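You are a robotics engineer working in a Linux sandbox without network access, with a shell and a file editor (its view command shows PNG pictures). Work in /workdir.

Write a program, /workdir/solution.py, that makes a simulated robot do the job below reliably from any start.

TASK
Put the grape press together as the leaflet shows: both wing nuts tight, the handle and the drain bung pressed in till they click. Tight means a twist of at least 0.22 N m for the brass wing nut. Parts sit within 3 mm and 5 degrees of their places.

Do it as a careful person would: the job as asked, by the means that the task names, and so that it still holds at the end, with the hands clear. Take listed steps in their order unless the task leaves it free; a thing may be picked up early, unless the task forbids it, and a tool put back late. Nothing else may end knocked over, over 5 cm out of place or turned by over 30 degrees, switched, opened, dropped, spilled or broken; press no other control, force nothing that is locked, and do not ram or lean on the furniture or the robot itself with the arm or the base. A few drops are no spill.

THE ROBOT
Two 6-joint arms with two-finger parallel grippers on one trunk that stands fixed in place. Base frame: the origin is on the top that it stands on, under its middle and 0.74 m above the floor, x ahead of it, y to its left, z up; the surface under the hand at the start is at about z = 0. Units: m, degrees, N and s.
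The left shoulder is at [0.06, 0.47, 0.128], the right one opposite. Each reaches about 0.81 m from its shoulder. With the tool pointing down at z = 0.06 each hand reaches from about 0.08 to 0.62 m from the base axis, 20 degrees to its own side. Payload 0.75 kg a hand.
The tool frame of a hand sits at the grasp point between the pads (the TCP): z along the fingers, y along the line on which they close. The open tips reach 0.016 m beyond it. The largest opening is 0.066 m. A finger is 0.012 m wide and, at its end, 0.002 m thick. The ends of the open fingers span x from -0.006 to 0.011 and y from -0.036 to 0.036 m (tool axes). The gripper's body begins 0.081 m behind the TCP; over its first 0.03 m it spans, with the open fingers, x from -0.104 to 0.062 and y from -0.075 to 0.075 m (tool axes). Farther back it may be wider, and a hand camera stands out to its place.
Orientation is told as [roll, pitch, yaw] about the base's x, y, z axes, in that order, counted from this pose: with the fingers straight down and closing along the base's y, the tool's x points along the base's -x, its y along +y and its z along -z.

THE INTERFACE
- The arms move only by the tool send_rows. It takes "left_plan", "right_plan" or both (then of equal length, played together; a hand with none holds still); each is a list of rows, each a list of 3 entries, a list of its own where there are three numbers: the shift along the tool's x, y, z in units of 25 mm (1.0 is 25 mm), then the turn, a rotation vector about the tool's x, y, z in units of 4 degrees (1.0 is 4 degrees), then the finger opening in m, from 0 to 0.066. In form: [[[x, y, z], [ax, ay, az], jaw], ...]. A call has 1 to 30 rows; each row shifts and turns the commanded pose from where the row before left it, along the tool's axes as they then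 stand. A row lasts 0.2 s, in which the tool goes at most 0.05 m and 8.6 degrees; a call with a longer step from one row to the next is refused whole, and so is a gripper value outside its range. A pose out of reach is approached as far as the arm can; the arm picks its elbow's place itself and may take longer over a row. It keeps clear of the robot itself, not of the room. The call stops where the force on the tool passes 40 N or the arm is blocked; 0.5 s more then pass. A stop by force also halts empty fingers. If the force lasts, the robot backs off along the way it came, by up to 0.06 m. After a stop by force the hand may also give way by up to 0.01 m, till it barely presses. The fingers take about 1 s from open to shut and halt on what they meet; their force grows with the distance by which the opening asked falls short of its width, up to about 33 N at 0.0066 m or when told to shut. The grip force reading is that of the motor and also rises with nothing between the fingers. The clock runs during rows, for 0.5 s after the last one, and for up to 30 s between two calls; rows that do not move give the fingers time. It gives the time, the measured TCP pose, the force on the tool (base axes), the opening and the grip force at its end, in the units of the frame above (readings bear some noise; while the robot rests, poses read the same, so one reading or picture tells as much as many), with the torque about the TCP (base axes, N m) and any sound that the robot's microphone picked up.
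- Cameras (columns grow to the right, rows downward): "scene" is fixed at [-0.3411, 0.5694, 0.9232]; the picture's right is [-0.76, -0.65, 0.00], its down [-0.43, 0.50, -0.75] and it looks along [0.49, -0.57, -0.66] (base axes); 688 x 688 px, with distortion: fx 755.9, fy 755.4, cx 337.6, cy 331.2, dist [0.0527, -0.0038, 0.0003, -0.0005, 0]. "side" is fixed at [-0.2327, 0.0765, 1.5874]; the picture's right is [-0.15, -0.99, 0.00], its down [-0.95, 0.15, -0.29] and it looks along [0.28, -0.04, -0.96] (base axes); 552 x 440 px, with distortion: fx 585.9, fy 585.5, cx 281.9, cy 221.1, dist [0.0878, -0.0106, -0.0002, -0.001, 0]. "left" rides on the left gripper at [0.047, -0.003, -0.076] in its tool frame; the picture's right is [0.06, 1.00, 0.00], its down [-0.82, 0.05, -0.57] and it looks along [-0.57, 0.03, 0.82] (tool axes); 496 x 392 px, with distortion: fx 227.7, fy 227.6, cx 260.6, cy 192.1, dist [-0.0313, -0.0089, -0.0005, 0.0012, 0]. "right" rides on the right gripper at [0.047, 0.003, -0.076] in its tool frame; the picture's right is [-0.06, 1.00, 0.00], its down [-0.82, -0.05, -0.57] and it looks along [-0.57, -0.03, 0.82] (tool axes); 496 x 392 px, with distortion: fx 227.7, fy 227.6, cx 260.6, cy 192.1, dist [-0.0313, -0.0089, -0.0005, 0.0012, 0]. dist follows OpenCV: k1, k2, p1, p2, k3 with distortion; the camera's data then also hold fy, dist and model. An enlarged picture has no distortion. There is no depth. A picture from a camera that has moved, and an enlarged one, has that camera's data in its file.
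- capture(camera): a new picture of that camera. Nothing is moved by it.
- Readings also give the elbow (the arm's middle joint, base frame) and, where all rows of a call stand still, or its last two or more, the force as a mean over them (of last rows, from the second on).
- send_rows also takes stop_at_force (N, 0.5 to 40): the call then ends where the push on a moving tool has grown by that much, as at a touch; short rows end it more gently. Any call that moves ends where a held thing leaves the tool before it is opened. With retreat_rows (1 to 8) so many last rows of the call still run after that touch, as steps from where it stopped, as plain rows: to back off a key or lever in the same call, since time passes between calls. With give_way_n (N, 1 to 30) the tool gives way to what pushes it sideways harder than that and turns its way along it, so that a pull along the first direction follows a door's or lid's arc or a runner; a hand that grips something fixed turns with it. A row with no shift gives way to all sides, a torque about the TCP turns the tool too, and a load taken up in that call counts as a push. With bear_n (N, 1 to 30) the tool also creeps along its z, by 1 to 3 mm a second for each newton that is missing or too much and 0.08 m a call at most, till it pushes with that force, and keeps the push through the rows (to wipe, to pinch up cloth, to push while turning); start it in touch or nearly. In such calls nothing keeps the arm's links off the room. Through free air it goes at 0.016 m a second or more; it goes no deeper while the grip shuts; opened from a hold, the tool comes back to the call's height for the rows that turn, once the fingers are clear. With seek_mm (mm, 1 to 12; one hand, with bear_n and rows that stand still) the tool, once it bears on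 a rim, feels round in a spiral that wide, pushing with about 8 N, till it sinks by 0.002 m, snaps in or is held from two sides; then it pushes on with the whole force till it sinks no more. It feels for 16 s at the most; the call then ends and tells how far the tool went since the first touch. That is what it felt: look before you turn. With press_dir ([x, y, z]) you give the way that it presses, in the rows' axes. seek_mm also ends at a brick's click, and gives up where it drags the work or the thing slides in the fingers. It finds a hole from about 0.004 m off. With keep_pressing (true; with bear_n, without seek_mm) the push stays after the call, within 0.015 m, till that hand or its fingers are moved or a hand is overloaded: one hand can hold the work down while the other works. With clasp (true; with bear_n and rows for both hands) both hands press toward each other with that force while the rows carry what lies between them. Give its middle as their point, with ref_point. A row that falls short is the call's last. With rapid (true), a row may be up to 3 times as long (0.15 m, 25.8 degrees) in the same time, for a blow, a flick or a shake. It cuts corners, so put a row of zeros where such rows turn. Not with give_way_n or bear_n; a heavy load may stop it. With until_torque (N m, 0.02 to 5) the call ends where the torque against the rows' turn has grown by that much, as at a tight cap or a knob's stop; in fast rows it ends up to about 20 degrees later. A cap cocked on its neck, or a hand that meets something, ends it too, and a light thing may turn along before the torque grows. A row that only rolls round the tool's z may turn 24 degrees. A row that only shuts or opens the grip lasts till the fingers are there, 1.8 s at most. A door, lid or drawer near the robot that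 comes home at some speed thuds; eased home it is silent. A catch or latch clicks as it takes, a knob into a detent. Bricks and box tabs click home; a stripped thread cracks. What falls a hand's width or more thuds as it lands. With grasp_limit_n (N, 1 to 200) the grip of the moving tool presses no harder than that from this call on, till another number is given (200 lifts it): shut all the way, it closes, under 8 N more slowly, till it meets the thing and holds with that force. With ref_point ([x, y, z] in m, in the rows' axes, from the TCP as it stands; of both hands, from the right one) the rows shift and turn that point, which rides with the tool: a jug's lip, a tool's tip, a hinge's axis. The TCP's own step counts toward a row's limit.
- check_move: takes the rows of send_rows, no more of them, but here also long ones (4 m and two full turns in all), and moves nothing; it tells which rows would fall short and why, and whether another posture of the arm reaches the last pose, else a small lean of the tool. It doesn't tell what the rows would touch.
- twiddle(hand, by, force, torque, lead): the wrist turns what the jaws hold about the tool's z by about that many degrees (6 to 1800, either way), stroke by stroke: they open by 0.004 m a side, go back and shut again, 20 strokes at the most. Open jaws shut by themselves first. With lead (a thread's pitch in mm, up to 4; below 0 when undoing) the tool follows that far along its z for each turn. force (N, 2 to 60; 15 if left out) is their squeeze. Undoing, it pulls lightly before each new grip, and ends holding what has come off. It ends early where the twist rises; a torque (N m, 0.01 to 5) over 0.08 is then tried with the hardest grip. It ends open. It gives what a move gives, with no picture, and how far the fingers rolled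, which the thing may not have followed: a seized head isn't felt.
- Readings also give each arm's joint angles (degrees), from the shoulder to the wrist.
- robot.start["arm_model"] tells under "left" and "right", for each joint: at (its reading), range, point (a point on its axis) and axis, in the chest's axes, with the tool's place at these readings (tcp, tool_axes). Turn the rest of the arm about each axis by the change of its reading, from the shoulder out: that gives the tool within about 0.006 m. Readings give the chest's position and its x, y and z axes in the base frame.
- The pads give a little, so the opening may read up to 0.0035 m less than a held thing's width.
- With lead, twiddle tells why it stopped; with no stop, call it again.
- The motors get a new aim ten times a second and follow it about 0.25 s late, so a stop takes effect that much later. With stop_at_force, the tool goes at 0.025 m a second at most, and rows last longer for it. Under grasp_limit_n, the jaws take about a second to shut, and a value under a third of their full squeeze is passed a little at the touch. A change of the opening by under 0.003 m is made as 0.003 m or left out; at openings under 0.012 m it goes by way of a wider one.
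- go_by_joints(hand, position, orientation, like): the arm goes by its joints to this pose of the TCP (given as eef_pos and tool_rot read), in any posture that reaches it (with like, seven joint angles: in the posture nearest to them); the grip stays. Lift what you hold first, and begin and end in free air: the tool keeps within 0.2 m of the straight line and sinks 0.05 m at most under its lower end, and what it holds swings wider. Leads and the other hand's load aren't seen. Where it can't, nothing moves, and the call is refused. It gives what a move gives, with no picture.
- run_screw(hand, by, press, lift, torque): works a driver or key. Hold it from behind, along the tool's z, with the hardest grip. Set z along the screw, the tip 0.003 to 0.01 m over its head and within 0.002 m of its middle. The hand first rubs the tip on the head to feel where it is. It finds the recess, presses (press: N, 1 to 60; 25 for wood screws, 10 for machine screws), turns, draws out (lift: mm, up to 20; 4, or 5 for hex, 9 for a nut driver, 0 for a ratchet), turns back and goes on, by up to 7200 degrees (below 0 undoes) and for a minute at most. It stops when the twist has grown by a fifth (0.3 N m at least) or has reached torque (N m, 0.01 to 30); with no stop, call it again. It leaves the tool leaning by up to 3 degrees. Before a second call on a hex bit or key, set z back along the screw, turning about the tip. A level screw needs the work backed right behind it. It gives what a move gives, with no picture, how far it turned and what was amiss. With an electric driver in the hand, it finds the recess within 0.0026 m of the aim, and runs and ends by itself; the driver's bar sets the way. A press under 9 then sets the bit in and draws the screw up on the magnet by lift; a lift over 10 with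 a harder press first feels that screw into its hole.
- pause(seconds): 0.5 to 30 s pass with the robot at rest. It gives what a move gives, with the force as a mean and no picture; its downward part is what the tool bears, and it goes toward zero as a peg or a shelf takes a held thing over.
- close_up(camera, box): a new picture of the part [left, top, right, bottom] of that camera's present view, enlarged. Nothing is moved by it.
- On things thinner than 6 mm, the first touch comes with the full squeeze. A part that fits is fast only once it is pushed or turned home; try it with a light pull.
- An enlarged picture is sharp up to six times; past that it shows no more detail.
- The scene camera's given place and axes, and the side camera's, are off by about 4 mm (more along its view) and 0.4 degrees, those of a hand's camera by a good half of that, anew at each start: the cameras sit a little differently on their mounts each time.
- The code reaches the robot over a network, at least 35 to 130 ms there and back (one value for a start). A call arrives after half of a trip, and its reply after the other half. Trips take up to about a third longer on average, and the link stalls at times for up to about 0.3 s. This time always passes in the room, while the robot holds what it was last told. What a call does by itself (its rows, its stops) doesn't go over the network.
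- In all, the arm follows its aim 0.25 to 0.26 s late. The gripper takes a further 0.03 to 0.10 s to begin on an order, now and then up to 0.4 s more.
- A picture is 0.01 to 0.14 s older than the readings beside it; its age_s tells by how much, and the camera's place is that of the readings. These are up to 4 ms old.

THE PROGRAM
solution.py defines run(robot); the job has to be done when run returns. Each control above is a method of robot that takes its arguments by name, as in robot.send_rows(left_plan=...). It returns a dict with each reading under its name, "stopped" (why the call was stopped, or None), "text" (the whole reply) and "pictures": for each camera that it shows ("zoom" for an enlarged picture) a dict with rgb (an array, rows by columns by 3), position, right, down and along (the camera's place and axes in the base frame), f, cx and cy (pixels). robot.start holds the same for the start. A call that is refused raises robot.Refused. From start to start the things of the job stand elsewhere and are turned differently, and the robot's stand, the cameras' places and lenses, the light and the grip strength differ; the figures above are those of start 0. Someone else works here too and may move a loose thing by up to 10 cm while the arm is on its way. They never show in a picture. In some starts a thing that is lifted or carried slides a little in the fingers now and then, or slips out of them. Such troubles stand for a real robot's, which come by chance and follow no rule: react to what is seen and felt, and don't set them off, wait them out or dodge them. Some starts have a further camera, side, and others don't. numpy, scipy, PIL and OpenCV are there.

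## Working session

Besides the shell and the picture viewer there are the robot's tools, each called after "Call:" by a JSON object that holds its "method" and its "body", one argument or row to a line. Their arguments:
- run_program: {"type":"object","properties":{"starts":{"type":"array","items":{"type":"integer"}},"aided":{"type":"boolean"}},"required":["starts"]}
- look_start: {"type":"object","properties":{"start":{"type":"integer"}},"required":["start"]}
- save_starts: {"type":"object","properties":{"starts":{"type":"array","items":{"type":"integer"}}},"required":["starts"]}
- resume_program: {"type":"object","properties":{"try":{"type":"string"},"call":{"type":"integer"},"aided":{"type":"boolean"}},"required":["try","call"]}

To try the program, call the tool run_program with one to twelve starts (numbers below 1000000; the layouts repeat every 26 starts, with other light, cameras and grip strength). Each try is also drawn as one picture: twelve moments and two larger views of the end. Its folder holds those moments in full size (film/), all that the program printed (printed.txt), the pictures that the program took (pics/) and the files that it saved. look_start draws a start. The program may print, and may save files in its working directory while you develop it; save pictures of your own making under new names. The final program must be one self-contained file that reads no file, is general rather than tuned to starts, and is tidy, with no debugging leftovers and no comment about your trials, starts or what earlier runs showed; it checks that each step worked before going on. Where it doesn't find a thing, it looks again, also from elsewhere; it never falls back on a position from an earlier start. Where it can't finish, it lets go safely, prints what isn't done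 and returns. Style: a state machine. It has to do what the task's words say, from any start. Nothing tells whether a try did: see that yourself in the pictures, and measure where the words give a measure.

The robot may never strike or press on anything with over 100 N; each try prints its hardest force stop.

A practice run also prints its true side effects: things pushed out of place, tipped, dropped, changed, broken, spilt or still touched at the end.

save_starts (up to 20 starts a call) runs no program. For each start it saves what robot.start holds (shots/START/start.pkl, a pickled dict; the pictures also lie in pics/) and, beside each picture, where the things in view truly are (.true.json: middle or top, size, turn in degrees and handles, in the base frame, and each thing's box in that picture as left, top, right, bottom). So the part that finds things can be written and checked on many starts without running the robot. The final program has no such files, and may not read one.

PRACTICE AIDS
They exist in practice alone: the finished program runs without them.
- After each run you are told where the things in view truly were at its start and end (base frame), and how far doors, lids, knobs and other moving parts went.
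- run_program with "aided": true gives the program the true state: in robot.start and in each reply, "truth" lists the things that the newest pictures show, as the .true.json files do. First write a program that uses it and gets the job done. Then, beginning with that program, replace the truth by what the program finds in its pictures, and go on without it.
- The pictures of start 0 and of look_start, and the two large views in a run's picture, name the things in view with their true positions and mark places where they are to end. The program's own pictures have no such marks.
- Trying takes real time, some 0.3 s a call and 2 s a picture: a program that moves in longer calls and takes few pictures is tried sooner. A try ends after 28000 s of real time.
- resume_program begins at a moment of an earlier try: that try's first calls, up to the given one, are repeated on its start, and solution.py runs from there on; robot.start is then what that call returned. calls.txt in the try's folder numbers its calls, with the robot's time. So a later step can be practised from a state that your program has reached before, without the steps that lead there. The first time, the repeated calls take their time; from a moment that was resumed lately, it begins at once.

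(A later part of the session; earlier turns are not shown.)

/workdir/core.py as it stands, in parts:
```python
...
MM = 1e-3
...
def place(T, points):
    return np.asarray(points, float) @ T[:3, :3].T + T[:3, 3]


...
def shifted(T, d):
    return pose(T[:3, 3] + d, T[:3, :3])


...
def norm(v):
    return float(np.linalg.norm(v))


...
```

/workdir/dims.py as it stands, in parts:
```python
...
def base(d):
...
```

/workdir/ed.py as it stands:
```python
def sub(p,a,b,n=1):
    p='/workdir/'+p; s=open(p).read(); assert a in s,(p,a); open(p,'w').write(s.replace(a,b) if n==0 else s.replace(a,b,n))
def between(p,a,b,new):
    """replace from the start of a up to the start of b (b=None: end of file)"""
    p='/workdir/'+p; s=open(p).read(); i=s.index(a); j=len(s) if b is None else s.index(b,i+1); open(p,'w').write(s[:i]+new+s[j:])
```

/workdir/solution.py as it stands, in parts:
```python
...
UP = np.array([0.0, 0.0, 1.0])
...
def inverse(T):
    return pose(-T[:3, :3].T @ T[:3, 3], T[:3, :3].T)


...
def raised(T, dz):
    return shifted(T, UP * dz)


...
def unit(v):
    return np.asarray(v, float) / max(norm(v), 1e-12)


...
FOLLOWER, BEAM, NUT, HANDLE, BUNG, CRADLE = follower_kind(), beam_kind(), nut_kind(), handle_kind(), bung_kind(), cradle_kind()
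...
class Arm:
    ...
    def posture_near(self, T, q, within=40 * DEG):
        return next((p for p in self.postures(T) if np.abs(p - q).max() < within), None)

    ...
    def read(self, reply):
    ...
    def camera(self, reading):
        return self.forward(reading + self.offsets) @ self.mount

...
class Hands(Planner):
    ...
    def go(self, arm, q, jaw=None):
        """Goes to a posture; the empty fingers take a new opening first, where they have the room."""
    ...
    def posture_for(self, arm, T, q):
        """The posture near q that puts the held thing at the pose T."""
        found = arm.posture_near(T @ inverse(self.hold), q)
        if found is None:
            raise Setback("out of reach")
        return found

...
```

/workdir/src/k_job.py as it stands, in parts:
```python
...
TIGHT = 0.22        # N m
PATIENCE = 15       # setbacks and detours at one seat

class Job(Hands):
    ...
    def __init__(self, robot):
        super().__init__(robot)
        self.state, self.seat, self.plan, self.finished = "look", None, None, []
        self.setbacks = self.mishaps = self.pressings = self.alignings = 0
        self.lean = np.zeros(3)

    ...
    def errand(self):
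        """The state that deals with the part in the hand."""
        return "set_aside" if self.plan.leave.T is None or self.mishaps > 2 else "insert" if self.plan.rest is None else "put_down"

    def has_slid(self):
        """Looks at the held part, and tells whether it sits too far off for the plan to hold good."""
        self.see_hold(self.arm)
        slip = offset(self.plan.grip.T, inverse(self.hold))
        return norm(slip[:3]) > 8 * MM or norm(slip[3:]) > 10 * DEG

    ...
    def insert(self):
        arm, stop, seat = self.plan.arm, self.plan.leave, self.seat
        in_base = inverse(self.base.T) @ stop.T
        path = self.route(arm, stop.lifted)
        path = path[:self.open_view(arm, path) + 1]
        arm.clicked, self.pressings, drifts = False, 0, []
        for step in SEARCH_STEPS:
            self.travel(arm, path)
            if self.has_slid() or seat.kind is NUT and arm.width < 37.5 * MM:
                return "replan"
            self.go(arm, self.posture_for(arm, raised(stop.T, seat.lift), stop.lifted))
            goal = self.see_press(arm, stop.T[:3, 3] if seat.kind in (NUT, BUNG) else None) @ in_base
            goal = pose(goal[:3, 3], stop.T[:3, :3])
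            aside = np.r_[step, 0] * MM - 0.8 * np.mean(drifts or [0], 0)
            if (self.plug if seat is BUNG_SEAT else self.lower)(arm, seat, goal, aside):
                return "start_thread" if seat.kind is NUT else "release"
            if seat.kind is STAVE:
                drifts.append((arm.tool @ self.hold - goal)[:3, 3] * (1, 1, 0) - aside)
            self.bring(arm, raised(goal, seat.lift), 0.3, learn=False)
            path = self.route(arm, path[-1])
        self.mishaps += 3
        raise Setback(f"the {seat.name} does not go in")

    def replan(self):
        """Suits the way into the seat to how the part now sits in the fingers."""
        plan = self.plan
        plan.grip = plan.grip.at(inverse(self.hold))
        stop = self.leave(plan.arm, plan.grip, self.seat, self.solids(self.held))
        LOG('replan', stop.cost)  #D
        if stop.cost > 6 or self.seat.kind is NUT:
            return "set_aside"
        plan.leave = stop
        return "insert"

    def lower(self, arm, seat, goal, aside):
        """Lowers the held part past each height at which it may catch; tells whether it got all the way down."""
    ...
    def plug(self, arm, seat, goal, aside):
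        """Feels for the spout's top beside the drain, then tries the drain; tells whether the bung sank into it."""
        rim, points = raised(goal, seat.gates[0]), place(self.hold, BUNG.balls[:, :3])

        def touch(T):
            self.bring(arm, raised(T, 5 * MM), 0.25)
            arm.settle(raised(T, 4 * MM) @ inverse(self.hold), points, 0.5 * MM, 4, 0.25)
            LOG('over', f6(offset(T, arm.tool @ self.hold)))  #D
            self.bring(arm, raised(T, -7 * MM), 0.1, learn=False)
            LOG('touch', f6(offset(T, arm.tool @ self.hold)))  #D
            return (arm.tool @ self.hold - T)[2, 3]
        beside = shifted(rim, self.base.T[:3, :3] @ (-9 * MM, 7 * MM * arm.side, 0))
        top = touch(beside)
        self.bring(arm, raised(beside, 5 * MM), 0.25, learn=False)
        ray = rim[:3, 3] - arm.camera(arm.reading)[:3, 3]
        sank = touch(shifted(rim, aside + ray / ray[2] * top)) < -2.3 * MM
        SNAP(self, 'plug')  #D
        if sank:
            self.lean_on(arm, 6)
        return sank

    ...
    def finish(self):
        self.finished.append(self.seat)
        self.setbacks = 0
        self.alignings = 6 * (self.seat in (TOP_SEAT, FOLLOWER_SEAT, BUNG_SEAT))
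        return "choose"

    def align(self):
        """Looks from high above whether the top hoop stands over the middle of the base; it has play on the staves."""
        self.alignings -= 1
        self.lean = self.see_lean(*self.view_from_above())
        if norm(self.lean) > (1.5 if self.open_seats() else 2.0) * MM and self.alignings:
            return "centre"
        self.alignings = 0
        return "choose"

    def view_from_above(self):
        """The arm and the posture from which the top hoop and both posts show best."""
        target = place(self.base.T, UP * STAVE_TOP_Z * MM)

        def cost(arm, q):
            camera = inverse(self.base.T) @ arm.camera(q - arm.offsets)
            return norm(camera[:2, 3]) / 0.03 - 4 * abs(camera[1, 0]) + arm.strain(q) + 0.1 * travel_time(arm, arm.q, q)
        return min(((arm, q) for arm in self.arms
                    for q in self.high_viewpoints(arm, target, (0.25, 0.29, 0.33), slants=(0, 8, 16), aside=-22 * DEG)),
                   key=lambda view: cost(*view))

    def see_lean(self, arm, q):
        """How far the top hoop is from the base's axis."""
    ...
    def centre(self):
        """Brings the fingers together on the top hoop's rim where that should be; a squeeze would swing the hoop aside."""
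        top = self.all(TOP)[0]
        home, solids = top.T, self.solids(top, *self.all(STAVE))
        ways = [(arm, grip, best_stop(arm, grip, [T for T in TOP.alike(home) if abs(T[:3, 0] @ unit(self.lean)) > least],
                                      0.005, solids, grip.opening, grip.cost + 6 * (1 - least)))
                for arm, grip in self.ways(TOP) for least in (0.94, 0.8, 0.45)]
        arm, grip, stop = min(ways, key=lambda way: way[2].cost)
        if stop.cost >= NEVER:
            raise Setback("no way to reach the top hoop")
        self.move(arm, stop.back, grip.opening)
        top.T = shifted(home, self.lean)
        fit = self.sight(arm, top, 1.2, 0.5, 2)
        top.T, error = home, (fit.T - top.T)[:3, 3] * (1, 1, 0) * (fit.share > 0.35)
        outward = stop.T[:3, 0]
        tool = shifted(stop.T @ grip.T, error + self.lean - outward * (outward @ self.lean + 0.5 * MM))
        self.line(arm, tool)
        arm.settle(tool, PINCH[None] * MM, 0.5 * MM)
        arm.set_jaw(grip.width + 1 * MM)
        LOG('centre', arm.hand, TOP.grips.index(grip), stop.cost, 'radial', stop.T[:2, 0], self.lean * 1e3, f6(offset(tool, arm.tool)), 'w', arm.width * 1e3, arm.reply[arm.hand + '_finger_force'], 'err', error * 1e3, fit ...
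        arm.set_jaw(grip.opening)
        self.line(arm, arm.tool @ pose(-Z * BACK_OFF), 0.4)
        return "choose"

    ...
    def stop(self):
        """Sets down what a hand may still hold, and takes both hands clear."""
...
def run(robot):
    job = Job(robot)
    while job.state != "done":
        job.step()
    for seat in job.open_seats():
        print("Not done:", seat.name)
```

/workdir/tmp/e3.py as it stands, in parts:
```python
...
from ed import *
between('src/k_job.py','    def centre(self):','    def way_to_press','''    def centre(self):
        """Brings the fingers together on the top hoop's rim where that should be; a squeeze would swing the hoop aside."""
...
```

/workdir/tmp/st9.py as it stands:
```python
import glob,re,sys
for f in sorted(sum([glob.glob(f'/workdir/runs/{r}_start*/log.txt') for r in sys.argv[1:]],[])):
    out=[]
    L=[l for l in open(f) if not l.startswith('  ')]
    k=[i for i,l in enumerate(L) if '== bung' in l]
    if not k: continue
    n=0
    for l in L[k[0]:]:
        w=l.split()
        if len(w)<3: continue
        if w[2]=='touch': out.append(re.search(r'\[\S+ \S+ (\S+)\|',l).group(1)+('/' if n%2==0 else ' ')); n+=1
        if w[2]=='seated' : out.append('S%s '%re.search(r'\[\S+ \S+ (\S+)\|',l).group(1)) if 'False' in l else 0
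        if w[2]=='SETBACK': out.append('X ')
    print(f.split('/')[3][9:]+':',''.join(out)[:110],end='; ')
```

```bash
cd /workdir; cat > tmp/top5.py <<'E'
import sys,re,glob,numpy as np
for f in sorted(glob.glob('/workdir/runs/%s_start*/log.txt'%sys.argv[1])):
    print('==',f.split('/')[3]); prev=None; cen=None; out=[]
    for l in open(f):
        v=[np.array(x.split(),float) for x in re.findall(r'\[([-0-9. e]+)\]',l)]
        w=l.split()
        if len(w)>2 and w[2]=='lean':
            new=v[0][:2]
            if cen is not None:
                r,told=cen[1],cen[2]; t=np.array([-r[1],r[0]])
                out.append('  %s az%.0f want %.1f got %.1f tang %.1f -> (%.1f %.1f) %s'%(cen[0],np.degrees(np.arctan2(r[1],r[0])),-told@r,(new-prev)@r,(new-prev)@t,*new,cen[3]))
            else: out.append('  lean (%.1f %.1f)'%tuple(new))
            prev=new; cen=None
        elif len(w)>2 and w[2]=='centre': cen=(w[3][0]+w[4],v[0],v[1][:2],'w'+l.split(' w ')[1].strip())
        elif len(w)>2 and w[2] in('END','EXP'): out.append('  '+w[2])
    print('\n'.join(out))
E
./py tmp/top5.py 058
```

```text
== 058_start272
  lean (-0.4 -0.9)
  lean (-0.4 -0.5)
  lean (-0.3 -0.0)
  END
  EXP
  r8 az121 want 3.0 got -0.2 tang 0.1 -> (-0.3 -0.2) w17.00 0.80 err [ 0.  0. -0.] 0.33
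  EXP
  r6 az-149 want 2.9 got -0.5 tang 0.3 -> (0.3 -0.2) w17.00 0.10 err [-1.38 -1.25 -0.  ] 0.43
== 058_start274
  lean (1.0 -1.0)
  lean (0.8 -0.5)
  lean (0.8 -0.3)
  END
  EXP
  l9 az-180 want 3.8 got 1.0 tang -0.8 -> (-0.2 0.5) w17.00 0.10 err [-2.55 -1.77 -0.  ] 0.61
  EXP
  r11 az-135 want 3.1 got -0.0 tang 0.0 -> (-0.1 0.5) w17.00 0.10 err [-0.88 -3.07  0.  ] 0.36
== 058_start275
  lean (0.4 -1.8)
  r1 az121 want 1.7 got -0.2 tang 0.4 -> (0.2 -2.2) w16.00 0.10 err [ 0.93  0.87 -0.  ] 0.64
  r2 az106 want 2.2 got 0.1 tang 0.5 -> (-0.4 -2.2) w16.40 1.60 err [ 1.16  0.72 -0.  ] 0.61
  r5 az-104 want -2.2 got -0.5 tang 0.7 -> (0.5 -1.9) w16.40 0.80 err [ 1.07  0.89 -0.  ] 0.62
  r1 az121 want 1.9 got 0.9 tang 1.2 -> (-1.0 -1.8) w16.40 1.90 err [ 1.33  1.19 -0.  ] 0.64
  r1 az-135 want -1.9 got -0.9 tang 0.5 -> (0.0 -1.5) w16.40 1.20 err [ 0.1   0.92 -0.  ] 0.66
  lean (1.8 -1.4)
  r1 az135 want 2.3 got 1.8 tang 1.2 -> (-0.3 -1.1) w16.40 1.30 err [-0.37  0.94 -0.  ] 0.64
  lean (-0.2 -0.8)
  END
  EXP
  l6 az151 want 3.5 got 0.4 tang 0.2 -> (-0.6 -0.8) w17.20 0.00 err [-3.73  0.87 -0.  ] 0.63
  EXP
  l6 az151 want -2.7 got -1.5 tang -0.1 -> (0.8 -1.5) w17.20 0.00 err [ 0.62 -3.2  -0.  ] 0.62
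== 058_start276
  lean (-3.7 -2.0)
  l1 az14 want 4.1 got 0.7 tang -1.3 -> (-2.6 -3.1) w15.80 0.30 err [ 0.4  -0.86 -0.  ] 0.69
  l1 az44 want 4.0 got 0.1 tang 0.2 -> (-2.7 -2.9) w16.10 0.40 err [ 0.68 -0.61 -0.  ] 0.69
  l1 az29 want 3.7 got 0.1 tang 0.4 -> (-2.8 -2.4) w16.10 0.30 err [ 0.29 -0.61 -0.  ] 0.68
  l1 az29 want 3.6 got 0.1 tang -0.1 -> (-2.6 -2.5) w16.10 0.10 err [ 0.71 -0.64 -0.  ] 0.69
  l1 az29 want 3.5 got 1.9 tang -1.3 -> (-0.3 -2.7) w16.10 0.30 err [ 0.33 -0.68 -0.  ] 0.69
  lean (-0.9 -2.1)
  l4 az-121 want -2.3 got -2.0 tang -0.2 -> (-0.0 -0.3) w15.80 0.40 err [-0.03 -0.37 -0.  ] 0.63
  lean (0.7 -1.1)
  END
  EXP
  l6 az14 want -3.3 got -2.9 tang -0.3 -> (-2.1 -2.1) w17.00 0.20 err [-3.4  -2.44 -0.  ] 0.73
  l6 az29 want 2.8 got 1.1 tang -1.3 -> (-0.5 -2.7) w17.00 0.10 err [-0.68 -0.43 -0.  ] 0.70
  l11 az-136 want -2.3 got 0.3 tang -1.3 -> (-1.6 -2.0) w17.40 1.10 err [-0.65  0.27 -0.  ] 0.48
  l11 az-136 want -2.6 got -2.3 tang -0.8 -> (-0.5 0.1) w17.00 0.10 err [-0.75  0.41 -0.  ] 0.48
  EXP
  l11 az-121 want 2.8 got -0.4 tang 0.3 -> (-0.0 0.4) w17.00 0.40 err [-0.72 -3.22 -0.  ] 0.52
== 058_start277
  lean (-2.0 -1.3)
  l1 az31 want 2.3 got 0.5 tang -0.3 -> (-1.4 -1.3) w16.20 0.40 err [ 1.29  0.68 -0.  ] 0.47
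  l1 az31 want 1.9 got 0.5 tang -0.3 -> (-0.8 -1.3) w16.00 0.10 err [ 1.52  0.61 -0.  ] 0.48
  l1 az46 want 1.5 got 0.2 tang 0.4 -> (-0.9 -0.8) w16.30 1.20 err [ 1.79  0.81 -0.  ] 0.51
  lean (-1.1 -0.9)
  lean (-0.0 -1.0)
  END
  EXP
  r11 az-134 want -3.5 got -0.4 tang 0.2 -> (0.4 -0.9) w17.30 1.40 err [ 0.77  5.46 -0.  ] 0.51
  EXP
  l10 az-164 want 2.9 got 0.1 tang 0.1 -> (0.3 -1.0) w17.00 0.00 err [-1.95 -0.48 -0.  ] 0.45
== 058_start278
  lean (0.9 -0.2)
  lean (0.2 1.1)
  lean (-0.4 1.3)
  END
  EXP
  l8 az133 want -4.4 got -5.5 tang 0.3 -> (3.2 -2.9) w16.90 1.00 err [ 2.17 -2.21 -0.  ] 0.42
  l6 az148 want 4.2 got 1.9 tang -0.0 -> (1.5 -1.9) w16.90 0.00 err [-0.4   0.81  0.  ] 0.51
  l6 az148 want 2.3 got -0.0 tang 0.1 -> (1.5 -2.0) w16.90 0.00 err [-0.23  1.03 -0.  ] 0.50
  l8 az133 want 2.5 got 0.2 tang -0.2 -> (1.5 -1.7) w16.90 0.20 err [ 0.11  1.36 -0.  ] 0.41
  l6 az148 want 2.2 got -0.1 tang 0.3 -> (1.4 -2.0) w16.90 0.00 err [-0.39  0.74 -0.  ] 0.52
  l8 az133 want 2.4 got 0.1 tang -0.1 -> (1.4 -1.9) w16.90 0.10 err [-0.03  1.27 -0.  ] 0.41
  EXP
  l8 az133 want 4.9 got -0.2 tang 0.1 -> (1.5 -2.1) w16.90 0.80 err [-0.18  4.6  -0.  ] 0.42
  l8 az133 want 2.6 got 0.2 tang 0.2 -> (1.3 -2.1) w16.90 0.00 err [ 0.04  1.5  -0.  ] 0.41
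  l8 az133 want 2.4 got 0.4 tang -0.2 -> (1.2 -1.7) w16.90 0.00 err [ 0.29  1.67 -0.  ] 0.41
  l8 az133 want 2.1 got -0.0 tang 0.2 -> (1.1 -1.8) w16.90 0.10 err [-0.07  1.28 -0.  ] 0.41
  l8 az133 want 2.1 got 0.1 tang 0.0 -> (1.0 -1.8) w16.90 0.10 err [ 0.07  1.34 -0.  ] 0.42
  l8 az133 want 2.0 got 0.1 tang -0.2 -> (1.1 -1.5) w16.90 0.20 err [ 0.15  1.64 -0.  ] 0.41
== 058_start285
  lean (-0.8 -1.9)
  r4 az-120 want -2.1 got -1.6 tang -0.5 -> (-0.4 -0.2) w16.00 0.20 err [ 0.96  1.33 -0.  ] 0.61
  lean (0.1 -0.3)
  lean (0.6 0.0)
  END
  EXP
  l6 az165 want 3.8 got 2.0 tang -0.0 -> (-1.4 0.6) w17.10 0.30 err [-3.96 -0.06 -0.  ] 0.57
  EXP
  l6 az165 want -4.7 got -1.3 tang -0.3 -> (-0.0 0.5) w17.10 0.80 err [ 3.28 -0.12 -0.  ] 0.61
```

```bash
cd /workdir; cat > tmp/e4.py <<'E'
import sys; sys.path.insert(0,'/workdir')
from ed import *
between('src/k_job.py','    def align(self):','    def view_from_above','''    def align(self):
        """Looks from high above whether the top hoop, which has play on the staves, is over the middle of the base."""
        self.alignings -= 1
        before, self.lean = self.lean, self.see_lean(*self.view_from_above())
        if norm(self.lean) < 1.8 * MM or not self.alignings:
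            self.alignings = 0
            return "choose"
        stayed = self.alignings < ALIGNINGS - 1 and norm(self.lean - before) < 1.2 * MM
        self.overshoot = min(self.overshoot + 1 * MM, 4 * MM) if stayed else 1.7 * MM
        return "centre"

''')
sub('src/k_job.py','self.alignings = 6 * (','self.alignings = ALIGNINGS * (')
sub('src/k_job.py','PATIENCE = 15 ','ALIGNINGS = 8       # looks at the top hoop in a row\nPATIENCE = 15 ')
sub('src/k_job.py','self.lean = np.zeros(3)','self.lean, self.overshoot = np.zeros(3), 0.0')
sub('src/k_job.py','''        """Brings the fingers together on the top hoop's rim where that should be; a squeeze would swing the hoop aside."""
''','''        """Nudges the top hoop with fingers that close on its rim without a squeeze, which would swing it aside.

        The staves rock back a little, so the rim is taken past its place.
        """
''')
sub('src/k_job.py','''        outward = stop.T[:3, 0]
        tool = shifted(stop.T @ grip.T, error + self.lean - outward * (outward @ self.lean + 0.5 * MM))
''','''        way = stop.T[:3, 0] * np.sign(stop.T[:3, 0] @ self.lean)
        tool = shifted(stop.T @ grip.T, error + self.lean - way * (way @ self.lean + self.overshoot))
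''')
sub('src/k_job.py','''        print("Not done:", seat.name)''','''        print("Not done:", seat.name)
    if norm(job.lean) > 3 * MM:
        print("Not done: centring the top hoop")''')
E
python3 tmp/e4.py; awk '/== bung/{f=1} f' runs/058_start275/log.txt | grep -vE "^[0-9]+ [0-9]+ (hold|base|over|lean|centre|[0-9]+ \[)" | cut -c1-150 | head -70
```

```text
1030 1841 == bung right grip 5 3.12 [ 0.37 -0.38  0.01] [ 0.19 -0.05  0.01]
1032 1848 refit bung [-0.0 0.3 1.2|0.0 0.1 0.0] 0.80 307
1033 1851 at [-2.1 0.2 0.1|0.1 0.3 0.2] q [ 13.32  39.92  81.     3.94 101.36   4.82]
1037 1856 shut [0.2 0.4 0.5|-0.0 0.0 -0.1] 16.40 33.60
1044 1871 touch [2.1 3.0 1.7|1.0 -0.6 0.2]
1048 1878 touch [0.8 2.5 -0.4|0.7 -0.3 0.2]
1050 1878 snap plug right [ 0.19 -0.06  0.06] w 16.40
1061 1894 touch [1.5 2.4 1.6|0.8 -0.5 -0.0]
1068 1905 touch [1.8 2.1 -0.3|0.8 -0.4 -0.4]
1070 1905 snap plug right [ 0.18 -0.06  0.06] w 16.40
1073 1909 replan 0.15
1083 1927 touch [0.6 3.0 1.2|0.9 -0.7 0.6]
1090 1938 touch [0.8 3.6 -0.3|1.3 -0.3 0.0]
1092 1938 snap plug right [ 0.18 -0.06  0.06] w 16.40
1102 1952 touch [1.5 2.6 1.2|1.2 -0.8 0.1]
1106 1959 touch [1.1 2.9 -0.1|0.9 -0.5 0.2]
1108 1959 snap plug right [ 0.18 -0.06  0.05] w 16.40
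1117 1972 touch [1.6 2.6 1.0|1.0 -0.9 0.2]
1122 1979 touch [1.4 2.2 -0.2|0.9 -0.7 -0.0]
1124 1979 snap plug right [ 0.18 -0.06  0.05] w 16.40
1131 1989 touch [1.3 2.6 1.5|1.0 -1.0 0.0]
1138 2000 touch [1.9 1.1 -0.2|0.9 -0.8 -0.3]
1140 2000 snap plug right [ 0.18 -0.06  0.05] w 16.40
1143 2004 replan 0.17
1150 2013 touch [1.0 3.7 0.9|1.2 -0.7 0.1]
1157 2024 touch [0.5 2.4 0.2|0.8 -0.8 0.2]
1159 2024 snap plug right [ 0.18 -0.06  0.05] w 16.40
1170 2038 touch [1.2 1.2 1.3|0.8 -0.8 -0.1]
1176 2048 touch [1.3 1.5 0.0|0.9 -0.7 0.1]
1178 2048 snap plug right [ 0.18 -0.06  0.05] w 16.40
1189 2062 touch [1.4 2.1 0.8|1.1 -0.6 -0.2]
1196 2072 touch [0.8 2.0 0.2|0.9 -0.4 -0.0]
1198 2072 snap plug right [ 0.18 -0.06  0.05] w 16.40
1209 2087 touch [1.4 2.9 1.3|1.1 -0.6 -0.2]
1216 2098 touch [0.8 1.9 -0.2|1.0 -0.5 -0.2]
1218 2098 snap plug right [ 0.17 -0.07  0.05] w 16.40
1227 2110 touch [0.6 3.2 1.1|1.6 -0.3 -0.1]
1234 2121 touch [0.0 2.9 0.1|1.5 -0.2 0.1]
1236 2121 snap plug right [ 0.17 -0.07  0.05] w 16.40
1247 2136 touch [1.1 2.3 1.2|1.3 -0.4 -0.3]
1254 2148 touch [2.0 -0.9 -7.3|-0.1 -0.1 -0.2]
1256 2148 snap plug right [ 0.15 -0.09  0.04] w 16.40
1261 2154 refit bung [-0.8 2.3 1.5|0.2 -0.6 0.0] 0.23 334 0.22 0.32
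1261 2154 SETBACK check bung the bung is not where it was ['refit_in_seat', 'refit']
1264 2156 snap recover right [ 0.1  -0.14  0.06] w 27.70
1264 2156 press right 3 0.18 [72.74 22.29 91.9   0.   65.81 -1.99]
1272 2177 refit bung [2.7 -1.0 -0.7|-0.3 0.8 0.3] 0.04 282 0.12 0.00
1272 2177 SETBACK press bung the bung is not where it was ['refit_in_seat', 'refit']
1275 2180 snap recover right [ 0.19 -0.05  0.17] w 40.20
1275 2180 press right 9 0.18 [72.74 22.29 91.9   0.   65.81 -1.99]
1281 2189 refit bung [3.3 -1.0 -0.8|0.2 0.5 0.1] 0.05 293 0.13 0.00
1281 2189 SETBACK press bung the bung is not where it was ['refit_in_seat', 'refit']
1284 2192 snap recover right [ 0.19 -0.05  0.16] w 30.00
1301 2219 search bung 0.00 [(0.7, array([ 0.14, -0.09,  0.01]), array([-0.87, -0.49, -0.  ])), (0.51, array([ 0.14, -0.1 ,  0.02]), array([-0., -0.,  
1301 2219 search bung 0.13 [(0.58, array([ 0.27, -0.03,  0.15]), array([ 0., -0.,  1.])), (0.55, array([ 0.28, -0.02,  0.14]), array([-0.99,  0.15,  0
1301 2219 search bung 0.17 [(0.46, array([ 0.3 , -0.14,  0.18]), array([-0.81,  0.58,  0.  ])), (0.45, array([ 0.31, -0.08,  0.18]), array([-0.46, -0.
1303 2223 refit bung [0.7 1.5 -0.2|-0.2 -0.8 2.7] 0.72 105 0.74 0.26 0.22
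1304 2226 share [('r', 0, np.float64(0.6))]
1304 2226 == bung right grip 1 0.57 [ 0.16 -0.08  0.01] [ 0.19 -0.05  0.01]
1306 2238 refit bung [-0.9 -0.4 0.6|0.1 -0.1 0.4] 0.80 376
1308 2241 at [1.2 -2.2 -2.0|-0.4 -0.1 -0.1] q [103.38  16.21 133.8  -83.53  49.27 140.81]
1312 2246 shut [-0.4 -1.2 -0.3|-0.2 -0.2 -0.0] 16.40 32.60
1322 2270 touch [2.2 2.7 0.3|0.7 -0.6 -0.1]
1328 2279 unsettled [-1.1 0.7 0.8|-0.0 -0.2 -0.0] [0.0 1.0 0.4|0.2 0.1 -0.1] [0.2 0.7 0.3|0.1 -0.1 0.1] [-0.1 -1.1 -0.8|-0.2 0.1 -0.2] [0.2 2.3 1.7|0.
1329 2281 touch [1.3 0.0 -3.9|0.3 -0.3 0.1]
1331 2281 snap plug right [ 0.18 -0.05  0.05] w 16.40
1336 2287 refit bung [-1.5 -0.1 1.3|-2.3 4.3 -1.1] 0.77 368
1336 2287 seated [0.2 -0.9 6.0|-1.8 4.2 -0.0] high 6.65 False
1336 2287 press left 3 0.25 [ -75.75   40.32   60.85    0.     78.83 -149.56]
1344 2310 refit bung [-1.1 -0.3 1.5|0.1 1.0 -0.3] 0.76 304
```

```bash
cd /workdir; grep -B6 -A3 SETBACK runs/058_start277/log.txt | cut -c1-170 | head -48; grep -B3 "SETBACK" runs/058_start276/log.txt runs/058_start272/log.txt -h | cut -c1-220 | head -20
```

```text
762 1502 over [-0.1 -0.3 4.3|0.1 -0.0 -0.2]
763 1504 touch [1.0 3.8 3.4|1.2 -0.3 0.1]
769 1514 over [0.4 0.5 4.2|0.1 -0.1 0.0]
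770 1516 touch [1.0 2.5 -0.9|0.6 -0.5 0.4]
772 1516 snap plug right [ 0.18 -0.01  0.06] w 16.30
775 1520 hold bung [-2.8 0.5 -3.2|-0.2 -9.0 -0.7] 0.80 344 w 16.30
775 1520 SETBACK insert bung out of reach ['posture_for']
778 1521 snap held right [ 0.18 -0.01  0.09] w 16.30
781 1526 hold bung [-0.0 0.0 -0.0|0.2 -0.1 -0.2] 0.80 328 w 16.30
781 1526 SETBACK insert bung out of reach ['posture_for']
784 1527 snap held right [ 0.18 -0.01  0.09] w 16.30
787 1531 hold bung [0.0 0.0 -0.0|0.2 0.0 -0.1] 0.80 328 w 16.30
787 1531 SETBACK insert bung out of reach ['posture_for']
790 1532 snap held right [ 0.18 -0.01  0.09] w 16.30
791 1535 aside 0.08 [ 0.36 -0.35  0.01]
792 1535 hold bung [0.0 0.0 -0.0|0.1 0.0 -0.1] 0.79 328 w 16.30
257 517 refit stave [0.6 -0.0 0.1|0.0 0.0 0.2] 0.69 436
258 522 at [-0.2 1.1 -2.4|0.2 -0.0 -0.0] q [-75.41  44.88  46.2   20.51  64.04 -41.14]
261 529 unsettled [-0.2 1.1 -2.4|0.2 -0.0 -0.0] [-0.5 0.4 -2.0|0.1 0.2 0.2] [1.0 -1.0 2.3|-0.3 -0.2 -0.1] [-0.2 1.2 -6.2|0.5 0.3 0.2] [ 0.    0.29 -0.2  -0.06  0.03 -0.03] [ 0.02  0.02 -0.15 -0.06 -0.09 -0.22]
261 529 SETBACK take stave 8 the hand does not get to the stave ['grasp']
--
371 704 base [-0.3 -0.3 -0.0|0.0 -0.0 0.0] 0.63 484 sd [0.1 0.1 0.2|0.1 0.1 0.1]
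372 706 over [-3.3 1.7 21.2|0.0 0.0 -0.1]
373 708 gate [0.3 -1.5 -0.4|-0.5 -0.1 0.2]
374 710 SETBACK insert stave 8 the stave 8 does not go in []
--
574 1078 share [('l', 0, np.float64(2.7))]
574 1078 == top hoop left grip 2 2.70 [ 0.43 -0.06 -0.  ] [0.29 0.1  0.12]
577 1088 refit top hoop [1.6 -10.2 0.4|0.2 -0.4 -1.1] 0.11 700 0.14
577 1088 SETBACK take top hoop the top hoop is not where it was ['grasp', 'refit']
--
132 297 unsettled [-1.4 3.0 -2.1|0.0 0.0 -0.8] [3.9 -0.6 -1.5|-0.1 0.1 -0.3] [ 0.01 -0.36  0.34  0.04  0.01 -0.02] [ 0.06  0.01  0.01 -0.15 -0.04 -0.23]
133 299 at [0.1 0.6 1.8|-0.0 -0.1 -0.1] q [79.09 30.45 68.41  0.15 57.1  -0.12]
136 303 unsettled [0.1 0.6 1.8|-0.0 -0.1 -0.1] [1.8 -1.7 -2.3|-0.3 -0.1 -0.0] [-0.9 -0.8 -1.3|-0.2 0.2 0.0] [0.2 1.8 3.5|0.5 0.0 0.0] [ 0.05 -0.38  0.47  0.   -0.11  0.1 ] [-0.04 -0.01 -0.15 -0.09  0.08 -0.17]
136 303 SETBACK take stave 3 the hand does not get to the stave ['grasp']
```

```bash
cd /workdir; ./py tmp/st9.py 057 058 2>&1 | cut -c1-190 | head -40; ./py mv2.py 4 380 058.275:1040 058.275:1050_snap_plug0 058.275:1070_snap_plug0 058.275:1124_snap_plug0 058.275:1256_snap_plug0 058.275:1331_snap_plug0 058.277:0772_snap_plug0 058.275:1041; ls runs/058_start275/v | sed -n '/^10[3-5]/p' | tr '\n' ' '; sed -n '/^1038 /,/^1073 /p' runs/058_start275/log.txt | cut -c1-150; grep -n "def bung_kind" -A14 src/c_parts.py; grep -n BUNG_SEAT src/c_parts.py
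```

```text
260: 1.4/-3.5 S6.8 ; 261: 2.8/-0.1 2.1/-0.1 2.0/-3.5 S6.2 ; 264: 1.0/-4.0 S7.9 ; 266: 1.0/0.0 -0.5/-3.7 S5.4 ; 267: 0.2/-4.1 S4.4 ; 269: -0.5/-0.0 1.4/-3.2 S6.5 ; 271: 0.8/-1.5 1.4/-1.1 1.8/
7
1030_refit_handle.jpg 1030_refit_handle.npz 1032_refit_bung.jpg 1032_refit_bung.npz 1040_hold_bung.jpg 1040_hold_bung.npz 1042_base.jpg 1042_base.npz 1050_snap_plug0.jpg 1050_snap_plug1.jpg 1053_hold_bung.jpg 1053_hold_bung.npz 1055_base.jpg 1055_base.npz 205:def bung_kind():
206-    pieces = [lathe([(9, 12), (9, 30), (7, 32)], OAK), lathe([(4, 0), (5, 2.2), (5, 14)], OAK, 16)]
207-    grips = [Grip((0, 0, 25), Y, -Z, tilt, 18, 34, cost, True, PINCH + 3.5 * Z)
208-             for tilt, cost in ((-45, 0), (-38, 0), (-55, 0.4), (30, 1.2), (38, 1.5), (48, 2.5))]
209-    grips += [Grip((0, 0, 22), Y, -Z, tilt, 18, 32, 0.3, False, PINCH + 2 * Z) for tilt in (-140, -120, -90, -65, 60, 90, 115, 132)]
210-    grips += [RoughGrip((0, 0, height), rot_x(side * slant * DEG) @ Y, X, tilt, width, width + 16, cost)
211-              for slant, height, width, cost in ((20, 22, 23, 1.5), (42, 22, 27, 3), (68, 18, 32, 3), (90, 16, 32, 1.5))
212-              for side in (1, -1) for tilt in (0, -30, 30)]
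213-    return Kind("bung", pieces, [tube(9, 12, 32), tube(5, 0, 12)], 0,
214-                (pose((-20 * MM, 0, 9 * MM), rot_y(90 * DEG)),), mass=0.005, centre_z=20, grips=grips, fallen=[(0, 0), (180, 0)],
215-                presses=presses(32, tilts=(-35, -25, -12, 0, 12, 25)))
216-
217-
218-def cradle_kind():
219-    pieces = [block(164, 52, 0, 6, OAK)]
266:BUNG_SEAT = Seat("bung", BUNG, DRAIN_X, 0, SPOUT_Z - 9.7, 0, [SPOUT_Z], over=20)
```

View /workdir/tmp/a.png

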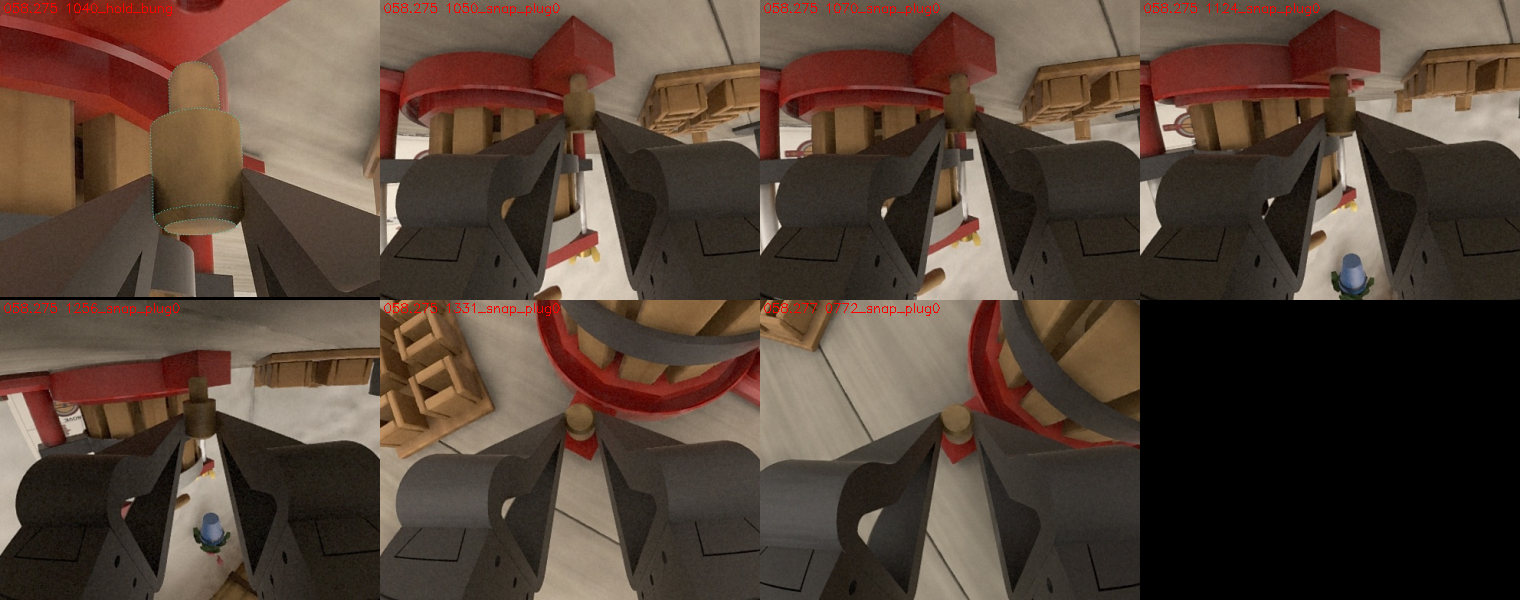

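```bash
cd /workdir; cat > tmp/st10.py <<'E'
import sys,re,glob,numpy as np,collections
res=collections.defaultdict(list)
for run in sys.argv[1:]:
  for f in sorted(glob.glob('/workdir/runs/%s_start*/log.txt'%run)):
    cur=None; T=[]
    def flush():
        if cur and T:
            n=len(T)//2; ok=T[-1][2]<-2.3
            res[cur].append('%s:%d%s(%.1f)'%(f.split('_start')[1].split('/')[0],n,'' if ok else 'X',T[0][2]))
    for l in open(f):
        w=l.split()
        if len(w)>3 and w[2]=='==':
            flush(); T=[]; cur=(int(w[6]),w[4][0]) if w[3]=='bung' else None
        elif len(w)>3 and w[2]=='touch': T.append(np.array(re.findall(r'\[([-0-9. ]+)\|',l)[0].split(),float))
    flush()
for k in sorted(res): print(k,' '.join(res[k]))
E
./py tmp/st10.py 049 051 052 053 054 056 057 058; grep -n "class Grip" -A22 src/c_parts.py
```

```text
(0, 'r') 105:2(1.1) 106:1(0.6) 114:1(0.6) 152:2(2.1) 153:1(1.2) 155:2(0.0) 154:1(0.4) 157:1(0.2) 158:1X(3.0) 165:2(-0.2) 168:2(-0.3) 181:3(0.0) 183:2(1.3) 192:12X(1.3) 233:1X(0.5) 235:1(-0.5) 251:1(2.0) 258:5(0.5) 261:3(2.8) 269:2(-0.5) 272:1(0.2) 277:1(0.9) 285:1(0.1)
(1, 'l') 252:2(-0.7)
(1, 'r') 111:4(0.2) 112:3(1.1) 115:3(-0.3) 118:1(0.4) 120:1(0.8) 147:1(1.1) 148:4(-0.0) 160:2(1.8) 161:1(-0.4) 162:1(-0.6) 173:1(0.8) 174:4X(-0.4) 186:3(0.6) 189:1(-0.2) 190:6(-0.4) 193:2(0.3) 238:3(1.5) 241:4(-3.2) 245:1(1.0) 251:1X(1.0) 252:1X(0.6) 264:1(1.0) 266:2(1.0) 267:1(0.2) 271:3(0.8) 274:1(0.6) 275:1(0.3) 276:1(2.1) 277:1X(3.4) 278:2(-0.5)
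(2, 'l') 151:1(1.7)
(2, 'r') 107:1(-0.1) 149:3(1.1) 150:2(1.9) 159:1(1.8) 192:1(2.0) 196:1(0.4) 248:1(1.1) 254:1(2.7)
(5, 'r') 145:1(-0.2) 156:1(0.2) 169:2(-0.6) 260:1(1.4) 273:1(0.4) 275:12(1.7)
16:class Grip:
17-    """The tool's pose in a part's frame, with the part's width there and the opening that clears it.
18-
19-    `cost` rates the grip, and `fits` tells whether it is firm enough to fit the part with, or only to carry it.
20-    """
21-
22-    def __init__(self, point, closing, along, tilt, width, opening, cost=0.0, fits=True, pinch=PINCH):
23-        axes = np.stack([np.cross(closing, along), closing, along], 1) @ rot_y(-tilt * DEG)
24-        self.T, self.pinch = pose(np.asarray(point) * MM, axes) @ pose(-pinch * MM), pinch * MM
25-        self.width, self.opening, self.cost, self.fits = width * MM, opening * MM, cost, fits
26-        self.release, self.mass = min(self.opening, self.width + 9 * MM), 0.0
27-        self.widths = max(1 * MM, self.width - 4.5 * MM), self.width + 2 * MM
28-
29-    def at(self, T):
30-        """The same grip with the tool at another pose."""
31-        grip = copy.copy(self)
32-        grip.T = T
33-        return grip
34-
35-
36-class RoughGrip(Grip):
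37-    """A grip at a slant, for a small part in an awkward place.  The part may turn as the fingers shut."""
38-
```

```bash
cd /workdir; cat > tmp/e5.py <<'E'
import sys; sys.path.insert(0,'/workdir')
from ed import *
sub('src/k_job.py','''        ray = rim[:3, 3] - arm.camera(arm.reading)[:3, 3]
        sank = touch(shifted(rim, aside + ray / ray[2] * top)) < -2.3 * MM
''','''        ray = unit(rim[:3, 3] - arm.camera(arm.reading)[:3, 3])
        along_view = ray * (1, 1, 0) * ray[2] / (ray[2] ** 2 + 0.3)
        sank = touch(shifted(rim, aside + (UP + along_view) * top)) < -2.3 * MM
''')
sub('src/k_job.py','''            if self.has_slid() or seat.kind is NUT and arm.width < 37.5 * MM:
                return "replan"
            self.go(arm, self.posture_for(arm, raised(stop.T, seat.lift), stop.lifted))
''','''            slid = self.has_slid() or seat.kind is NUT and arm.width < 37.5 * MM
            over = arm.posture_near(raised(stop.T, seat.lift) @ inverse(self.hold), stop.lifted)
            if slid or over is None:
                return "replan"
            self.go(arm, over)
''')
sub('src/k_job.py','''        plan.leave = stop
        return "insert"
''','''        plan.leave = stop
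        self.mishaps += 0.5
        return self.errand()
''')
E
python3 tmp/e5.py; python3 build.py x_all.py; python3 - <<'E'
import ast,builtins
src=open('/workdir/solution.py').read(); ast.parse(src); print('ok',len(src.splitlines()))
E
```

```text
ok 2924
```

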